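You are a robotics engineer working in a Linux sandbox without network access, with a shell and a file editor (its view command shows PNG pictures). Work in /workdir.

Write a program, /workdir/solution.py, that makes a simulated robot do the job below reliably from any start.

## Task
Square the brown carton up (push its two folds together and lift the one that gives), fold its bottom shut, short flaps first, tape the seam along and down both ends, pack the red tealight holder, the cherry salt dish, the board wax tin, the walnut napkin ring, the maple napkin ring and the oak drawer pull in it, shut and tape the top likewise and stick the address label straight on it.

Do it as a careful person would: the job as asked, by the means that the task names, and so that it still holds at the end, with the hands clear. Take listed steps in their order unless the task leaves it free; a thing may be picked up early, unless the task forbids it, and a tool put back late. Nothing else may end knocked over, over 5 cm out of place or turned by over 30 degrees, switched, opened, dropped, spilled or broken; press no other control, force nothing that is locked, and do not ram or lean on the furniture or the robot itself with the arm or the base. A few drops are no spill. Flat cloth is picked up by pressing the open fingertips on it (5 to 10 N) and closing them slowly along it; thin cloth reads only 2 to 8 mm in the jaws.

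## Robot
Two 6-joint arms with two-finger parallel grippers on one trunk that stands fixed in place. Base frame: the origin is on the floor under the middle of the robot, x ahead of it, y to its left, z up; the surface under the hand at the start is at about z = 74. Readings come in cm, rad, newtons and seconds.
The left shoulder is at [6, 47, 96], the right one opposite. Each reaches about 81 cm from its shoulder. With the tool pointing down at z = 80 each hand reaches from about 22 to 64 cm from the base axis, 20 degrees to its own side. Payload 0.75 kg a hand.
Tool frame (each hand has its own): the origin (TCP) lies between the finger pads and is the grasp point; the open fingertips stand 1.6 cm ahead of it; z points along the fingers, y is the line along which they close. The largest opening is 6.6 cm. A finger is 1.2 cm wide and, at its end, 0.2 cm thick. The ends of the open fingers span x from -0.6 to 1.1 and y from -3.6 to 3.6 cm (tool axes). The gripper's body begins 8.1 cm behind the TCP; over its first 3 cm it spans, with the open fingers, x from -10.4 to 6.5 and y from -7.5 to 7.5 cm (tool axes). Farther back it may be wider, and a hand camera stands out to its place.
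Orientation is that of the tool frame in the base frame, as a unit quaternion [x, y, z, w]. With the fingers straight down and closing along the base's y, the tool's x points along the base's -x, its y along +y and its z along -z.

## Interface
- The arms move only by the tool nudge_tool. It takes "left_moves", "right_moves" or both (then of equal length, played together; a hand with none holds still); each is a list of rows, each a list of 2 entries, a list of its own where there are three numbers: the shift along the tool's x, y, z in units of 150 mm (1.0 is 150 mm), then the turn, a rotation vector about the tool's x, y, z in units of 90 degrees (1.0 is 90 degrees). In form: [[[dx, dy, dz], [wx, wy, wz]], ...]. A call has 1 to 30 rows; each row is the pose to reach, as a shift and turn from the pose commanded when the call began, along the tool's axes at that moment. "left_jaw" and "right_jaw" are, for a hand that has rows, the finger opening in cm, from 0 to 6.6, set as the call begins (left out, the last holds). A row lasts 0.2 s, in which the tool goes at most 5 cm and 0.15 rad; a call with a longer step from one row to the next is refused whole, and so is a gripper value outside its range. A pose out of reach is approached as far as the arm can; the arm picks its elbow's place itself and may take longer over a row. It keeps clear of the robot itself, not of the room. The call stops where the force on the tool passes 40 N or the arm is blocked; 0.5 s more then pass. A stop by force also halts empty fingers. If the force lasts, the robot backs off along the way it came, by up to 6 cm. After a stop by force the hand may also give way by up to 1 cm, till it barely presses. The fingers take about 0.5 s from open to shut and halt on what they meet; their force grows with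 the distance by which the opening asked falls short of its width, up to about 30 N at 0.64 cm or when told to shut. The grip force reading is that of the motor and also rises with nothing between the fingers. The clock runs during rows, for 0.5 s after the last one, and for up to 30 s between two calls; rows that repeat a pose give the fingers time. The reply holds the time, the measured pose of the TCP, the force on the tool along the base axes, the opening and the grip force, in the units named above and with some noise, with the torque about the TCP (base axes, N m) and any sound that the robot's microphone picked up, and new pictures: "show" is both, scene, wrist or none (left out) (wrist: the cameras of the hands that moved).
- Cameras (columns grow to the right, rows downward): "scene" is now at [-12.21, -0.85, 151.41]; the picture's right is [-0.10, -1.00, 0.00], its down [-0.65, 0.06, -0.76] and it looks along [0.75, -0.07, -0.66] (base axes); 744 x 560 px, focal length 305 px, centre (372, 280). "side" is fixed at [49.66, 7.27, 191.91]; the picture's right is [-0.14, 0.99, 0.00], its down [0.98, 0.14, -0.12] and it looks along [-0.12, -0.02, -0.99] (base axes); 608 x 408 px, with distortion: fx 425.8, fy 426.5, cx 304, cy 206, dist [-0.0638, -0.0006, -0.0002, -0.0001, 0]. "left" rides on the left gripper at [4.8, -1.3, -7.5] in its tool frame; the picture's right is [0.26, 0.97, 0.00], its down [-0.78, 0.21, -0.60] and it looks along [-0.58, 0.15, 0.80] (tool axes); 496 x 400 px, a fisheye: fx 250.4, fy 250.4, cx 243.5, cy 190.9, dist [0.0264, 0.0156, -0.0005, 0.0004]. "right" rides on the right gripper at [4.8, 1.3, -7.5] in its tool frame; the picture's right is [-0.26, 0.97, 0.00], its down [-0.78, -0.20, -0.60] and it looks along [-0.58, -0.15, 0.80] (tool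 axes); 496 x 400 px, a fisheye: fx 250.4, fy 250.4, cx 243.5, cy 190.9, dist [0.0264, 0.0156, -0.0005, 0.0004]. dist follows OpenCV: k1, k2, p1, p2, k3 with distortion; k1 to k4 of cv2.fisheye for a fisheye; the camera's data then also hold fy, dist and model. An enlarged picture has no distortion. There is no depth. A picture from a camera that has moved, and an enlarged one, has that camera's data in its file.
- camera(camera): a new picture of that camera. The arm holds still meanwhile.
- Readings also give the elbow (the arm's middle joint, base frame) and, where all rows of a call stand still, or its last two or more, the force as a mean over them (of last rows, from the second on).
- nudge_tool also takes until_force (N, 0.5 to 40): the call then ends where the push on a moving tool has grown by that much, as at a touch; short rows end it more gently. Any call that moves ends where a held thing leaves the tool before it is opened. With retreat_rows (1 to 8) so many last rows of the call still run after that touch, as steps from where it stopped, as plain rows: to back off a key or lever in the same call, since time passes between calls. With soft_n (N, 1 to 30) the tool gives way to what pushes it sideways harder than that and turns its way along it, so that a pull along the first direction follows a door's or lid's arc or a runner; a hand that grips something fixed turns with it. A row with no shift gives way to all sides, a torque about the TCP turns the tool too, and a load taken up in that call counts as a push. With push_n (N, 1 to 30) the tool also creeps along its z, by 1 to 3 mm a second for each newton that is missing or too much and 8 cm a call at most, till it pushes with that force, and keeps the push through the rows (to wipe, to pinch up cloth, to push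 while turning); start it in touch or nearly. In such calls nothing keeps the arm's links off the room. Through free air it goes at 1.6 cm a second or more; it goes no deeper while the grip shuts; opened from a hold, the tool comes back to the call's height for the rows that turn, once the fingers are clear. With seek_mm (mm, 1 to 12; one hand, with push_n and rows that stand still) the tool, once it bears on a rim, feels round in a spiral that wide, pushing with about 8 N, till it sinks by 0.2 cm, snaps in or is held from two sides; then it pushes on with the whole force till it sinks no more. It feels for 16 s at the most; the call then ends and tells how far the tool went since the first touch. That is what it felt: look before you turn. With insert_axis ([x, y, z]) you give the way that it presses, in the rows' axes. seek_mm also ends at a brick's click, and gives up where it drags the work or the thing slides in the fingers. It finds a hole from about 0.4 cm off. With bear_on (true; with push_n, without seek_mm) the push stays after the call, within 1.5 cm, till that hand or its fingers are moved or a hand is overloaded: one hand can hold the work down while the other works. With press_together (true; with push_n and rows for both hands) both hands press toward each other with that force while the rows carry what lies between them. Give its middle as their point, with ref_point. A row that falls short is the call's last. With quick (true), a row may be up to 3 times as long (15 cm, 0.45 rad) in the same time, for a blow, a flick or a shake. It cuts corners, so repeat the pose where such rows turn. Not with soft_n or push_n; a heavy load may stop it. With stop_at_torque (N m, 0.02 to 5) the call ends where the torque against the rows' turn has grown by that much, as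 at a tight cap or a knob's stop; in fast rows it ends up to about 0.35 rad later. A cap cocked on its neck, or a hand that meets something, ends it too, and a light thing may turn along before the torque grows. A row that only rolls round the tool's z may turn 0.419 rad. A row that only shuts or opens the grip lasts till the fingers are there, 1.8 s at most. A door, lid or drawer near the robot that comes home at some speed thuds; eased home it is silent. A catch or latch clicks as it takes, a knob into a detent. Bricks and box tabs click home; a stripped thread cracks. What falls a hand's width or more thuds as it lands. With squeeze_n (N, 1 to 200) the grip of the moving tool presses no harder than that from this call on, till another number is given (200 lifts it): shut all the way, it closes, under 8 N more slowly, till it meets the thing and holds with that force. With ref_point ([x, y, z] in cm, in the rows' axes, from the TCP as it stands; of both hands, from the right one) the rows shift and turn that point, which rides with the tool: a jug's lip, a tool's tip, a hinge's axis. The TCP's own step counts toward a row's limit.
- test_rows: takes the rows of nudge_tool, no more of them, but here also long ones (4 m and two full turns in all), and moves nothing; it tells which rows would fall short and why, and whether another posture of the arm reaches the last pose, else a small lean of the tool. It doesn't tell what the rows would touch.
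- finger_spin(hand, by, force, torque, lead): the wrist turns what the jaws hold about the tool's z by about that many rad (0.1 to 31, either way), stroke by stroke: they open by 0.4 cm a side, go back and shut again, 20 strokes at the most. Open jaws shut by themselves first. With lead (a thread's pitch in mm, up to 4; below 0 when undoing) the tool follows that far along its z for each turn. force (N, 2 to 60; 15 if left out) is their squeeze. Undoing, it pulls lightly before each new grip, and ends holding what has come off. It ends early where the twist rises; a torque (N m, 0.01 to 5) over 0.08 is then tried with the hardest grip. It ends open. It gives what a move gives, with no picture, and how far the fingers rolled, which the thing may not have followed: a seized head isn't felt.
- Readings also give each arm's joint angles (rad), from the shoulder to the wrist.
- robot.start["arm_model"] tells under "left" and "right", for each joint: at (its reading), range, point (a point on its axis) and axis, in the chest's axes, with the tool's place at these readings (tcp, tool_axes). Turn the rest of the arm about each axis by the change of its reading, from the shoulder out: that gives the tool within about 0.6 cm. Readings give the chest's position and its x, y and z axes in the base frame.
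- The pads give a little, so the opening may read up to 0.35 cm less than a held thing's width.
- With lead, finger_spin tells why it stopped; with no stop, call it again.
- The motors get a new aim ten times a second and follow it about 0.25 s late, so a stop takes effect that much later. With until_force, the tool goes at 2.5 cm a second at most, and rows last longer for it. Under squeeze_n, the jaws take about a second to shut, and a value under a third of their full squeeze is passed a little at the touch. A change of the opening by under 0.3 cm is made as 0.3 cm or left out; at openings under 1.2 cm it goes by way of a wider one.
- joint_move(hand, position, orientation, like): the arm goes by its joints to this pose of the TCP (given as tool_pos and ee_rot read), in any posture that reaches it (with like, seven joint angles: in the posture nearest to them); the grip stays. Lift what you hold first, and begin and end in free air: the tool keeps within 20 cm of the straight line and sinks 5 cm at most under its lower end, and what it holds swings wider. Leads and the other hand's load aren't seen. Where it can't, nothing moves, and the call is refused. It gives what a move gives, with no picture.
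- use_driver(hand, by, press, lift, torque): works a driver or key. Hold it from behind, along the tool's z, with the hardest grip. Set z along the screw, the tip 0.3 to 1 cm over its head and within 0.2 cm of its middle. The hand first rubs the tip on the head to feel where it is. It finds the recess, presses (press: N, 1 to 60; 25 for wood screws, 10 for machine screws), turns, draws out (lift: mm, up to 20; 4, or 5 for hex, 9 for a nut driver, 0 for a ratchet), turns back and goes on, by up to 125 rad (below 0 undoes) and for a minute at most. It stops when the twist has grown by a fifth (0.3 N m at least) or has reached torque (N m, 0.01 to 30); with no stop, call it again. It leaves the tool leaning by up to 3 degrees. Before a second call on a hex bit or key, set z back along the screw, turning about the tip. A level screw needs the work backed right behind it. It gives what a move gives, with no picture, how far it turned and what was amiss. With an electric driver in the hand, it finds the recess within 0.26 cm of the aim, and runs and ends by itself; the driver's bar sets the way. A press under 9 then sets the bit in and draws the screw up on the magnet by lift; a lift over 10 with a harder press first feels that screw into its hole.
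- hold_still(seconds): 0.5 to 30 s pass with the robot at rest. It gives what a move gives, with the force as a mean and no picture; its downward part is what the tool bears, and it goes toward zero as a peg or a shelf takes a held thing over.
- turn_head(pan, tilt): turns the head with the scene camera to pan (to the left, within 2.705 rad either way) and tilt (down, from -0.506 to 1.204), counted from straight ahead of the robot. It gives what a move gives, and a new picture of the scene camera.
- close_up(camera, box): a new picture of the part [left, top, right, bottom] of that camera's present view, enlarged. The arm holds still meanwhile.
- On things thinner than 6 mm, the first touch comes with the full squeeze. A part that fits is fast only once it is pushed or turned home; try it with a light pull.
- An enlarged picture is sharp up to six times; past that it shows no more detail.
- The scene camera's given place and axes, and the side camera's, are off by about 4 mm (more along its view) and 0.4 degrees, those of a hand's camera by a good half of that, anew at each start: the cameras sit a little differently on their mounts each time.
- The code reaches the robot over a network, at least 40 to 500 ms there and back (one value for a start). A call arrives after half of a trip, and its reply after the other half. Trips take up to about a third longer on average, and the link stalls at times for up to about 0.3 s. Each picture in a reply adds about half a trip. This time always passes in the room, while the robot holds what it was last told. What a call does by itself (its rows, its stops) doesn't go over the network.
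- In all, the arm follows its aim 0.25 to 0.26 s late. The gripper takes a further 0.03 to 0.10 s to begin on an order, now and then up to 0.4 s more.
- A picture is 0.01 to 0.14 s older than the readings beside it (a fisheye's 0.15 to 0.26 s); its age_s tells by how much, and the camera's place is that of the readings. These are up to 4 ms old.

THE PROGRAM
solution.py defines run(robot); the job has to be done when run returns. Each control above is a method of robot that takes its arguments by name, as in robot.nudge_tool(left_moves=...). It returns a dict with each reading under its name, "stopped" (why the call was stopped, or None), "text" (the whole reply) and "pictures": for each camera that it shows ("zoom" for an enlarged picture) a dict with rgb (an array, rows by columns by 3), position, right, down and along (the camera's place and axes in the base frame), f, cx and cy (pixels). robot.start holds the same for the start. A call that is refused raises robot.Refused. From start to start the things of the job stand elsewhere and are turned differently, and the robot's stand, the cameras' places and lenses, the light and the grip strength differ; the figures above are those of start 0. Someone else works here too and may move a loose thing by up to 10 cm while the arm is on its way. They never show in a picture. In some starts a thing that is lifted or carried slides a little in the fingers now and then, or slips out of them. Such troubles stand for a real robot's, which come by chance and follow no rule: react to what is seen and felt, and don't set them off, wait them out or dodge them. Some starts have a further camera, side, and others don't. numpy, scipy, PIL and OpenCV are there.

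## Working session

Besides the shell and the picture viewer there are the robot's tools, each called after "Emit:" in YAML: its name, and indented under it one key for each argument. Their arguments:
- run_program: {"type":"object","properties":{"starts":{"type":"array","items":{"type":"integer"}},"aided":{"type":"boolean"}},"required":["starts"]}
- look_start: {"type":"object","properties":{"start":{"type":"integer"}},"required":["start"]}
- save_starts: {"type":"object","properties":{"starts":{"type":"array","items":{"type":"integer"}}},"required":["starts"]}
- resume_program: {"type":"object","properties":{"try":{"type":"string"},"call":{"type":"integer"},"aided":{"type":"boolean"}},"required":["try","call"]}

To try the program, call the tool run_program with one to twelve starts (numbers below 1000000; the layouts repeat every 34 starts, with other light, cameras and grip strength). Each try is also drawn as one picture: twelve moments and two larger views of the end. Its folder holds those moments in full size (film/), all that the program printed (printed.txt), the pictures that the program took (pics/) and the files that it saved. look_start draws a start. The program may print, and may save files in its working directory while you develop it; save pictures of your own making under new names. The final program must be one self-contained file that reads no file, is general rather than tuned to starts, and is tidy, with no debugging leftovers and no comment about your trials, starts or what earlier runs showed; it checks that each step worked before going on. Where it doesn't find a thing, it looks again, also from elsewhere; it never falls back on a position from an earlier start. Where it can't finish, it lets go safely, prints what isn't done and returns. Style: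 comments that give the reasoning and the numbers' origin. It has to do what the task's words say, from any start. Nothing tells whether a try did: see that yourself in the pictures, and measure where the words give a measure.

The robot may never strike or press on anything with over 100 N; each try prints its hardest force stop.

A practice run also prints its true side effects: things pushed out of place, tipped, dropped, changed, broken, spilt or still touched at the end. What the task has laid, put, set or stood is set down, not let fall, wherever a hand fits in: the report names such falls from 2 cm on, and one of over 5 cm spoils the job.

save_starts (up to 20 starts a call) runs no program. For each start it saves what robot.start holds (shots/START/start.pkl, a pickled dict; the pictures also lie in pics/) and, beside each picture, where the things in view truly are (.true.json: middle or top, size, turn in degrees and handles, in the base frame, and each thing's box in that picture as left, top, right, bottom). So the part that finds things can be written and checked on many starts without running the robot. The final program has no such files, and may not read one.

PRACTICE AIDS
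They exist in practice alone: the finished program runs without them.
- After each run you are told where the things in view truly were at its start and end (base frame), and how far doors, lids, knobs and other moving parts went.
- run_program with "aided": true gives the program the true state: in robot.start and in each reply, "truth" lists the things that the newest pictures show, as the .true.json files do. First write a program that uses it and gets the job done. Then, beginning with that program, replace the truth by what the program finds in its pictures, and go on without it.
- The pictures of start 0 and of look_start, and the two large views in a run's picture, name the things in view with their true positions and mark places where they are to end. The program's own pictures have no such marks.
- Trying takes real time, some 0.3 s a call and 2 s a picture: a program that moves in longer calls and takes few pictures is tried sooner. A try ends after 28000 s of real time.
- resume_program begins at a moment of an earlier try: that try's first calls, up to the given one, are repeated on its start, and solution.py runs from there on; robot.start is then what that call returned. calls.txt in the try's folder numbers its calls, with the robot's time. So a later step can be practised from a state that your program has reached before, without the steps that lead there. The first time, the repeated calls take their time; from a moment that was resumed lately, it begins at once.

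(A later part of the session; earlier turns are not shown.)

```bash
cd /workdir; wc dev/p/*.py
```

```text
   414   2273  17830 dev/p/a_core.py
   165    954   7825 dev/p/b_sight.py
   385   2442  18690 dev/p/c_things.py
   285   1645  14205 dev/p/d_bench.py
   155   1303  10460 dev/p/dev.py
   251   1509  12233 dev/p/e_square.py
   163   1238   9167 dev/p/f_turn.py
   139    830   7300 dev/p/g_fold.py
   355   2342  18832 dev/p/h_tape.py
   122    805   6455 dev/p/i_pack.py
   109    652   5360 dev/p/j_label.py
    57    185   2211 dev/p/k_job.py
    25     59   1473 dev/p/x1.py
     1      3     29 dev/p/x2.py
    29     94   2002 dev/p/x3.py
    52    159   3414 dev/p/x4.py
    34    287   1899 dev/p/x5.py
    19    108    903 dev/p/x6.py
    25    134   1245 dev/p/x7.py
     6     27    289 dev/p/x8.py
  2791  17049 141822 total
```

```bash
cd /workdir; cat dev/p/h_tape.py
```

```text
# ---------------------------------------------------------------------------------------------
# Taping
# ---------------------------------------------------------------------------------------------

def gun_axes(pitch, e):
    """The gun's own x, y and z when it stands over a line along e, its head down by the pitch."""
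    x = e * np.cos(rad(pitch)) - Z * np.sin(rad(pitch))
    y = e * np.sin(rad(pitch)) + Z * np.cos(rad(pitch))
    return np.column_stack([x, y, np.cross(x, y)])


class Taping(Step):
    # In the gun's frame (see make_gun): the roller's middle, the grip close behind the head, where
    # the weight twists it least, and the middle of the gun's 0.42 kg.
    ROLLER, GRIP, WEIGHT = vec(10.6, -6, 2.9), vec(-9.1, -2.6, 2.3), vec(-1.9, -1, 2.4)
    # Tool axes in the gun's frame. Slanted toward the head, the fingers let the wrist follow all
    # pitches. Upright, they keep the hand off the deck wherever the gun lies.
    HELD, SLIDING = frame_zy(leaning((-X, 30)), -Y), DOWN
    # For each N of their squeeze, the pads hold 1.4 N cm before the handle twists between them and
    # wedges them apart, and then 0.23 N cm more for each degree.
    HOLD, GIVE = 1.4, 0.23
    PUSH = 6  # on the end walls; tape sticks from about 4.5 N on
    HULL = np.concatenate([lathed((5.3, 0.5), (5.3, 5.3)), lathed((1.22, 0.3), (1.22, 5.4)) + level(ROLLER),
                           block((-7, -5.4, 0), (0.6, 2, 0)), block((10, -6.6, 0), (10.9, -5.4, 0))])
    # What the scene camera sees of the standing gun: the roll, the roller and the tape between them.
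    MARKS = np.concatenate([circle(5.3 * Z, 5.4, -140, 140, 24), circle(5.3 * Z, 3.75, count=24),
                            circle(0.5 * Z, 5.4, -130, -50, 8), circle(vec(10.6, -6, 5.4), 1.22, count=12),
                            line((4.8, 2.5, 5.3), (9.5, -6.6, 5.3), 1)[3:],
                            line((11.6, -6.7, 0.5), (11.6, -6.7, 5.3), 1)])

    def __init__(self, bench):
        super().__init__(bench)
        self.held = self.HELD  # the tool's axes in the frame of an upright gun
        self.aside = 0.0  # by how much the roller is aimed left of the seam, to end up on it
        self.squeeze = None  # the force of the grip on the handle
        self.home = None  # where the gun lay when the hand first took it

    def holding(self, roller, axes, force=NONE):
        """The hand's pose for a place of the roller, the gun's axes and a push on the roller.

        Pushed, the gun turns between the pads about the fingers' length, so the hand turns back
        by as much; else the push would fall short, and the roller would bear on one end only.
        """
        R = axes @ self.held
        lever = R @ self.right.push_at
        weight, middle = self.right.load[0]
        torque = (np.cross(lever, force) + np.cross(R @ middle, weight)) @ axes[:, 2] / self.squeeze
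        twist = (torque - np.clip(torque, -self.HOLD, self.HOLD)) / self.GIVE
        return roller - lever, turn(R[:, 2], -twist / (R[:, 2] @ axes[:, 2])) @ R, force

    def wrist_yaw(self, place, most):
        """The gun's yaw, counted the way the wrist turns: at most so far from the arm's heading."""
        outward = azimuth(placed(self.GRIP, *place) - self.right.shoulder)
        return outward + np.clip(wrap(place[2] - outward), -most, most)

    def at_handle(self, place, held):
        return placed(self.GRIP, *place), about_z(rad(self.wrist_yaw(place, 165))) @ held

    def way_up(self, place):
        """Lifted flat, the gun would swing in the jaws; so its head stays down till it stands."""
        lying, roller = about_z(rad(place[2])), level(placed(self.ROLLER, *place))
        swing = spin_of(gun_axes(65, lying[:, 0]) @ lying.T)
        way = [self.at_handle(place, self.HELD)]
        for share in np.linspace(0.1, 1, 10):
            axes = spin(swing * share) @ lying
            height = np.interp(share, [0, 0.2, 0.5, 1], [0, 0.6, 0.8, 8]) - ((self.HULL - self.ROLLER) @ axes[2]).min()
            way.append((roller + (TABLE + height) * Z + axes @ (self.GRIP - self.ROLLER), axes @ self.HELD))
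        return way

    def room(self, points):
        """The least distance from points (last but one axis) to the carton and the other things."""
        return np.minimum(self.bench.room(points, without=[self.bench.gun]),
                          self.carton.distance(points).min(axis=-1))

    def lifting_place(self):
        """The nearest place at which the hand clears the deck and the wrist can stand the gun up."""
        bench, gun = self.bench, self.bench.gun

        def room(place):
            return self.room(gun.points(place)[::4])

        changes = sorted(itertools.product(range(-12, 13), range(-8, 13, 2), range(-24, 25, 8)),
                         key=lambda change: np.hypot(*change[:2]) + abs(change[2]) / 5)
        tight = min(room(gun.place) - 0.2, 1)
        for change in np.array(changes):
            way = self.way_up(gun.place + change)
            way = [raised(way[0], by) for by in (14, 10, 6, 3)] + way
            spare = change.any()  # for the error of the slide
            # With the standing gun over 62 cm from its axis, the shoulder stalls.
            if (np.linalg.norm(level(gun.at(self.ROLLER, gun.place + change) - self.right.shoulder)) < 62 - spare and
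                    self.right.ease(*way) > 4 + 2 * spare and
                    bench.room(swept(way, 5), without=[gun]) > 0.6 * spare and
                    all(room(gun.place + change * share) > tight for share in (0.33, 0.67, 1))):
                log('  gun', gun.place.round(1), change)
                return gun.place + change
        raise Trouble('there is no room to stand the tape gun up')

    def route(self, goal):
        """Places by which the gun slides to a goal: straight on, or in a bow round what is in the way."""
        gun = self.bench.gun
        start = vec(*gun.place[:2], self.wrist_yaw(gun.place, 180))
        goal = vec(*goal[:2], self.wrist_yaw(goal, 180))
        shares = np.linspace(0, 1, 16)[:, None]
        waves = np.sin(np.pi * shares * (1, 2))
        outline = np.concatenate([gun.own(gun.points()[::4], gun.place), gun.spots,
                                  swept([(self.GRIP, self.SLIDING)], 2.2)[48::2]])
        steps = vec(4, 4, 20, 2, 2, 10)

        def places(bow):
            return start + shares * (goal - start) + waves @ bow.reshape(2, 3)

        def merit(bow):
            room = self.room(np.array([gun.at(outline, place) for place in places(bow)]))
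            on_table = places(bow)[:, 0] - self.bench.front - 6
            return np.minimum(np.minimum(room, on_table), 1.5).sum() - 0.5 * np.abs(bow / steps).sum()

        return places(climb(merit, np.zeros(6), steps, 3)[0])

    def grip_gun(self, held):
        body, right, gun = self.body, self.right, self.bench.gun
        seen = None
        while seen is None or np.abs(gun.place - seen)[:2].max() > 1.5:
            seen = gun.place
            self.fly(right, raised(self.at_handle(seen, held), 14), right_jaw=5)
            self.bench.spot(gun)
        pose = self.at_handle(gun.place, held)
        self.fly(right, raised(pose, 14), right_jaw=5)
        body.go(right, [raised(pose, 8), raised(pose, 4.5), pose], step=1.5)
        body.jaws(right, 0, rows=6, squeeze_n=200)
        log_hand(self, 'gun gripped', right)
        if not self.holds_gun():
            self.let_gun_go()
            raise Trouble("the fingers missed the gun's handle")
        self.squeeze = body.reading['right_grasp_force']
        if self.home is None:
            self.home = gun.place.copy()

    def holds_gun(self):
        return 1.5 < self.body.opening(self.right) < 3.2  # the handle is 2.2 cm wide in the pads

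    def let_gun_go(self):
        self.right.load, self.right.push_at = [], TIP
        self.body.jaws(self.right, 5)
        self.rise(14, self.right)

    def slide_gun(self, goal, slack=0.5):
        """Slides the gun to a place, unless it lies within slack cm of it. Tells whether it did."""
        gun = self.bench.gun
        if np.abs(gun.points(goal) - gun.points()).max() < slack:
            return False
        self.grip_gun(self.SLIDING)
        try:
            way = [self.at_handle(place, self.SLIDING) for place in self.route(goal)]
            rubbed = [(p, R, 2 * unit(last[0] - p)) for last, (p, R) in zip(way, way[1:])]
            self.body.go(self.right, rubbed + way[-1:], step=1, twist=0.06)
            gun.place = goal.copy()
        finally:
            self.let_gun_go()
        log_hand(self, f'gun slid {goal.round(1)} {Dev.seen["red tape gun"]["centre"]}', self.right)
        return True

    def lift_gun(self):
        self.held, self.aside = self.HELD, 0.0
        self.right.load = [(-0.42 * 9.81 * Z, self.HELD.T @ (self.WEIGHT - self.GRIP))]
        self.right.push_at = self.HELD.T @ (self.ROLLER - self.GRIP)
        self.body.go(self.right, self.way_up(self.bench.gun.place), step=1.5, twist=0.07)
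        log_gun(self, 'stands')

    def lay_gun_down(self):
        """From wherever it is: off the carton, over to its place and down the way it came."""
        body, right, gun = self.body, self.right, self.bench.gun
        way = self.way_up(gun.place)
        p, R = right.aim[:2]
        roller = p + R @ right.push_at
        if self.carton.distance(roller) < 8:  # toward the shoulder too, in case that has stalled
            body.shift(right, (self.carton.top[2] + 7 - roller[2]) * Z - 8 * self.carton.n, step=1.5)
            self.away()
        if roller[2] > TABLE + 6:
            body.go(right, raised(way[-1], 6), step=2, twist=0.07)
        else:
            way = way[:1 + np.argmin([np.linalg.norm(pose[0] - p) for pose in way])]
        body.go(right, way[::-1], step=1.5, twist=0.07)

    def return_gun(self):
        """Lays it down where it was lifted. If it has slipped out, it is fetched from where it fell."""
        right = self.right
        for _ in range(3):
            with suppress(Halted):
                if self.holds_gun():
                    self.lay_gun_down()
                    self.let_gun_go()
                    return
        print('The tape gun has left the fingers before it was laid down.')
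        self.bench.gun.place[:2] = (right.aim[0] + right.aim[1] @ right.push_at)[:2]
        self.bench.draw_back()
        self.slide_home()

    def measure_gun(self):
        """The gun's weight tilts it in the jaws, by up to 12 degrees or 4 cm at the roller."""
        p, R = self.body.pose(self.right)
        axes = R @ self.HELD.T

        def strokes(slip):  # a rotation vector in degrees, and a shift along the handle
            return p + slip[3] * axes[:, 0] + (self.MARKS - self.GRIP) @ (axes @ spin(rad(slip[:3]))).T

        def merit(slip, blur=4):  # flat pads leave it little room to turn about its other axes
            return edges.agreement(strokes(slip), blur).mean() - (0.005, 0, 0.01, 0.02) @ slip ** 2

        edges = self.bench.edges(strokes(np.zeros(4)), 5)
        slip = max((vec(0, tilt, twist, 0) for tilt in range(-8, 17) for twist in (-2, 0, 2)), key=merit)
        for blur, share in ((4, 1), (1, 0.3)):
            slip, fit = climb(lambda trial: merit(trial, blur), slip, share * vec(1, 1, 1, 0.3), 3)
        log('  gun in hand', slip.round(1), f'{fit:.2f}')
        if fit < 0.3:
            raise Trouble("the tape gun doesn't sit right in the fingers")
        tilt = rad(slip[1]) * Y
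        self.right.push_at = self.HELD.T @ (spin(tilt) @ (self.ROLLER - self.GRIP) + slip[3] * X)
        # Set quite upright, it would swing back by two thirds of the tilt at the first push. Left
        # to lean by over 7 degrees, it would stand on the roller's rim and keel over farther.
        self.held = spin(rad(max(slip[1] / 3, slip[1] - 6)) * Y).T @ self.HELD

    def roll(self, *spots, step=0.7, twist=0.05):
        """Takes the roller through spots: along the seam, up from the top, pitch, push along, push up.

        Tape sticks to the seam only within about 1.5 cm of it, so each call corrects the next.
        """
        carton = self.carton
        self.body.heard = []
        # A push on an end wall shifts the roller to the right, by about 0.12 cm for each N.
        self.body.go(self.right, [
            self.holding(carton.top + along * carton.e + up * Z + (self.aside + 0.12 * abs(push)) * carton.n,
                         gun_axes(pitch, carton.e), push * carton.e + push_up * Z)
            for along, up, pitch, push, push_up in spots], step=step, twist=twist)
        off = (self.body.pose(self.right)[0] - self.right.aim[0]) @ carton.n + self.aside
        p, R = self.body.pose(self.right)
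        off += (R - self.right.aim[1]) @ self.right.push_at @ carton.n
        self.aside = np.clip(self.aside - 0.6 * off, -1.2, 1.2)
        log_gun(self, str(spots[-1]))
        if spots[-1][:2] in Dev.shots: log_side(self, str(spots[-1]))

    def hold_aside(self):
        """The left hand leaves the seam to the gun and presses near the long wall instead."""
        carton, body = self.carton, self.body
        p, R, _ = self.left.aim
        body.go(self.left, [(p + 1.5 * Z, R), (p + 5 * Z - carton.e + 2 * carton.n, R),
                            (p + 6 * Z + 10 * carton.n, R)], step=2)
        R = frame_zx(leaning((carton.n, 38)), -carton.n)
        spot = carton.top + 6.5 * carton.n
        self.fly(self.left, tip_at(spot + 5 * Z + 2.5 * carton.n, R), left_jaw=0)
        body.go(self.left, [tip_at(spot + 1.5 * Z, R), tip_at(spot + 0.2 * Z, R, 18 * Z)], step=1)

    def lay_strip(self):
        """Up the far wall, along the seam and down the near wall, with the roller lifted at the edges."""
        carton, body = self.carton, self.body
        wall, top = LENGTH / 2 + CARD + 1.25, 1.35  # the roller's middle when it touches them
        body.go(self.right, [self.holding(carton.top + along * carton.e + aside * carton.n + 4 * Z,
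                                          gun_axes(pitch, carton.e))
                             for along, aside, pitch in ((16, -16, 75), (17, -4, 87))], step=2.5, twist=0.06)
        self.measure_gun()
        self.roll((17, 3, 88, 0, 0), (wall + 1.5, -5, 94, 0, 0), step=2)
        self.roll((wall, -5, 105, 0, 0))
        self.roll((wall, -5, 105, self.PUSH, 0))
        self.roll((wall, -3, 105, self.PUSH, 0))
        self.roll((wall, -0.8, 105, self.PUSH, 0))
        self.roll((wall, -0.8, 102, 0, 0), (wall + 0.5, 0.8, 98, 0, 0), (wall - 0.5, 2.6, 95, 0, 0), (8.3, 2.6, 90, 0, 0))
        self.roll((8.3, top, 90, 0, 8))
        self.roll((6.5, top, 88, 0, 8))
        self.hold_aside()
        self.roll((1.5, top, 83, 0, 8))
        self.roll((-4, top, 77, 0, 8))
        self.roll((-9.4, top, 72, 0, 8))
        self.roll((-9.4, top, 72, 0, 0), (-9.7, 2.6, 70, 0, 0), (-14, 2.3, 55, 0, 0))
        self.roll((-14, -1.7, 38, 0, 0), (-wall, -1.7, 38, 0, 0))
        self.roll((-wall, -1.7, 38, -self.PUSH, 0))
        self.roll((-wall, -5.4, 38, -self.PUSH, 0), step=0.4)
        # From a pitch of 47 on, the blade meets the wall and cuts the tape.
        self.roll((-wall, -5.2, 53, -3, 0))
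        self.roll((-wall, -5.2, 53, 0, 0), (-wall - 2, -4, 55, 0, 0))
        self.roll((-16, 0, 65, 0, 0), (-16, 7, 75, 0, 0), step=2, twist=0.08)
        self.away()

    def away(self):
        carton = self.carton
        self.body.go(self.right, self.holding(carton.top - 12 * carton.e - 20 * carton.n + 8 * Z,
                                              gun_axes(70, carton.e)), step=2)
        log_gun(self, 'away')

    def across(self, view, points, first, last):
        """The tints on lines across the seam, from first to last cm left of some points."""
        offsets = np.linspace(first, last, 49)[:, None] * self.carton.n
        return sample(view.tints(), view.project(points[..., None, :] + offsets))

    def seam_taped(self, view):
        """A bare seam shows as a line that is darker by about 0.7; the tape hides it."""
        alongs = np.linspace(-10.2, 10.2, 12)[:, None] + np.linspace(-0.3, 0.3, 5)
        light = self.across(view, self.carton.top + alongs[..., None] * self.carton.e, -1.2, 1.2)
        light = light[..., 2].mean(axis=1)
        log('  seam', (100 * (np.median(light, axis=1) - light.min(axis=1))).round().astype(int))
        return np.all(np.median(light, axis=1) - light.min(axis=1) < 0.2)

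    def end_taped(self, view, way):
        """On the walls the tape is more orange than the card beside it, by 0.35 or more."""
        points = self.carton.top + (LENGTH / 2 + CARD) * way - np.arange(1, 5.1, 0.25)[:, None] * Z
        middle, *sides = (self.across(view, points, *band).mean(axis=1) @ vec(1, -1, 0)
                          for band in ((-1.5, 1.5), (3.3, 4.5), (-4.5, -3.3)))
        log('  end', (10 * (middle - np.max(sides, axis=0))).round().astype(int))
        return np.all(middle - np.max(sides, axis=0) > 0.15)

    def inspect(self):
        """Looks for the tape on the seam and on both ends; only a hand's camera sees the far one."""
        self.bench.retire(self.right)
        scene = self.bench.see_carton().view
        carton = self.carton
        e, n = carton.e, carton.n
        end = (LENGTH / 2 + CARD) * e
        pose = carton.top + end + 5.6 * e - 3 * n + 3 * Z, frame_zx(0.4 * n - 0.9 * Z, e)
        beside = pose[0] - 10 * n + 4 * Z, pose[1]
        self.fly(self.right, beside, right_jaw=6.6)
        self.body.go(self.right, pose, hold=1)
        behind = self.bench.hand_view(self.right, carton.top + end - 3 * Z, 6)
        self.body.go(self.right, beside)
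        self.bench.retire(self.right)
        log_view(self, 'far leg', behind); log_view(self, 'taped', scene)
        parts = {'the far end': self.end_taped(behind, e), 'the seam': self.seam_taped(scene),
                 'the near end': self.end_taped(scene, -e)}
        bare = [part for part, taped in parts.items() if not taped]
        if bare:
            raise Trouble('tape is missing on ' + ' and '.join(bare))

    def run(self):
        """Tapes the flaps that the left hand holds shut."""
        self.bench.spot(self.bench.gun)
        self.slide_gun(self.lifting_place())
        self.grip_gun(self.HELD)
        try:
            self.lift_gun()
            self.lay_strip()
            self.rise(3, self.left)
            self.body.shift(self.left, 11 * Z + 6 * self.carton.n)
            self.bench.retire(self.left)
        finally:
            self.return_gun()
        self.inspect()

    def slide_home(self):
        if self.home is None:
            return
        for _ in range(3):
            self.bench.spot(self.bench.gun)
            if not self.slide_gun(self.home, 2):
                return
            self.bench.retire(self.right)
        raise Trouble("the tape gun isn't back at its place")
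```

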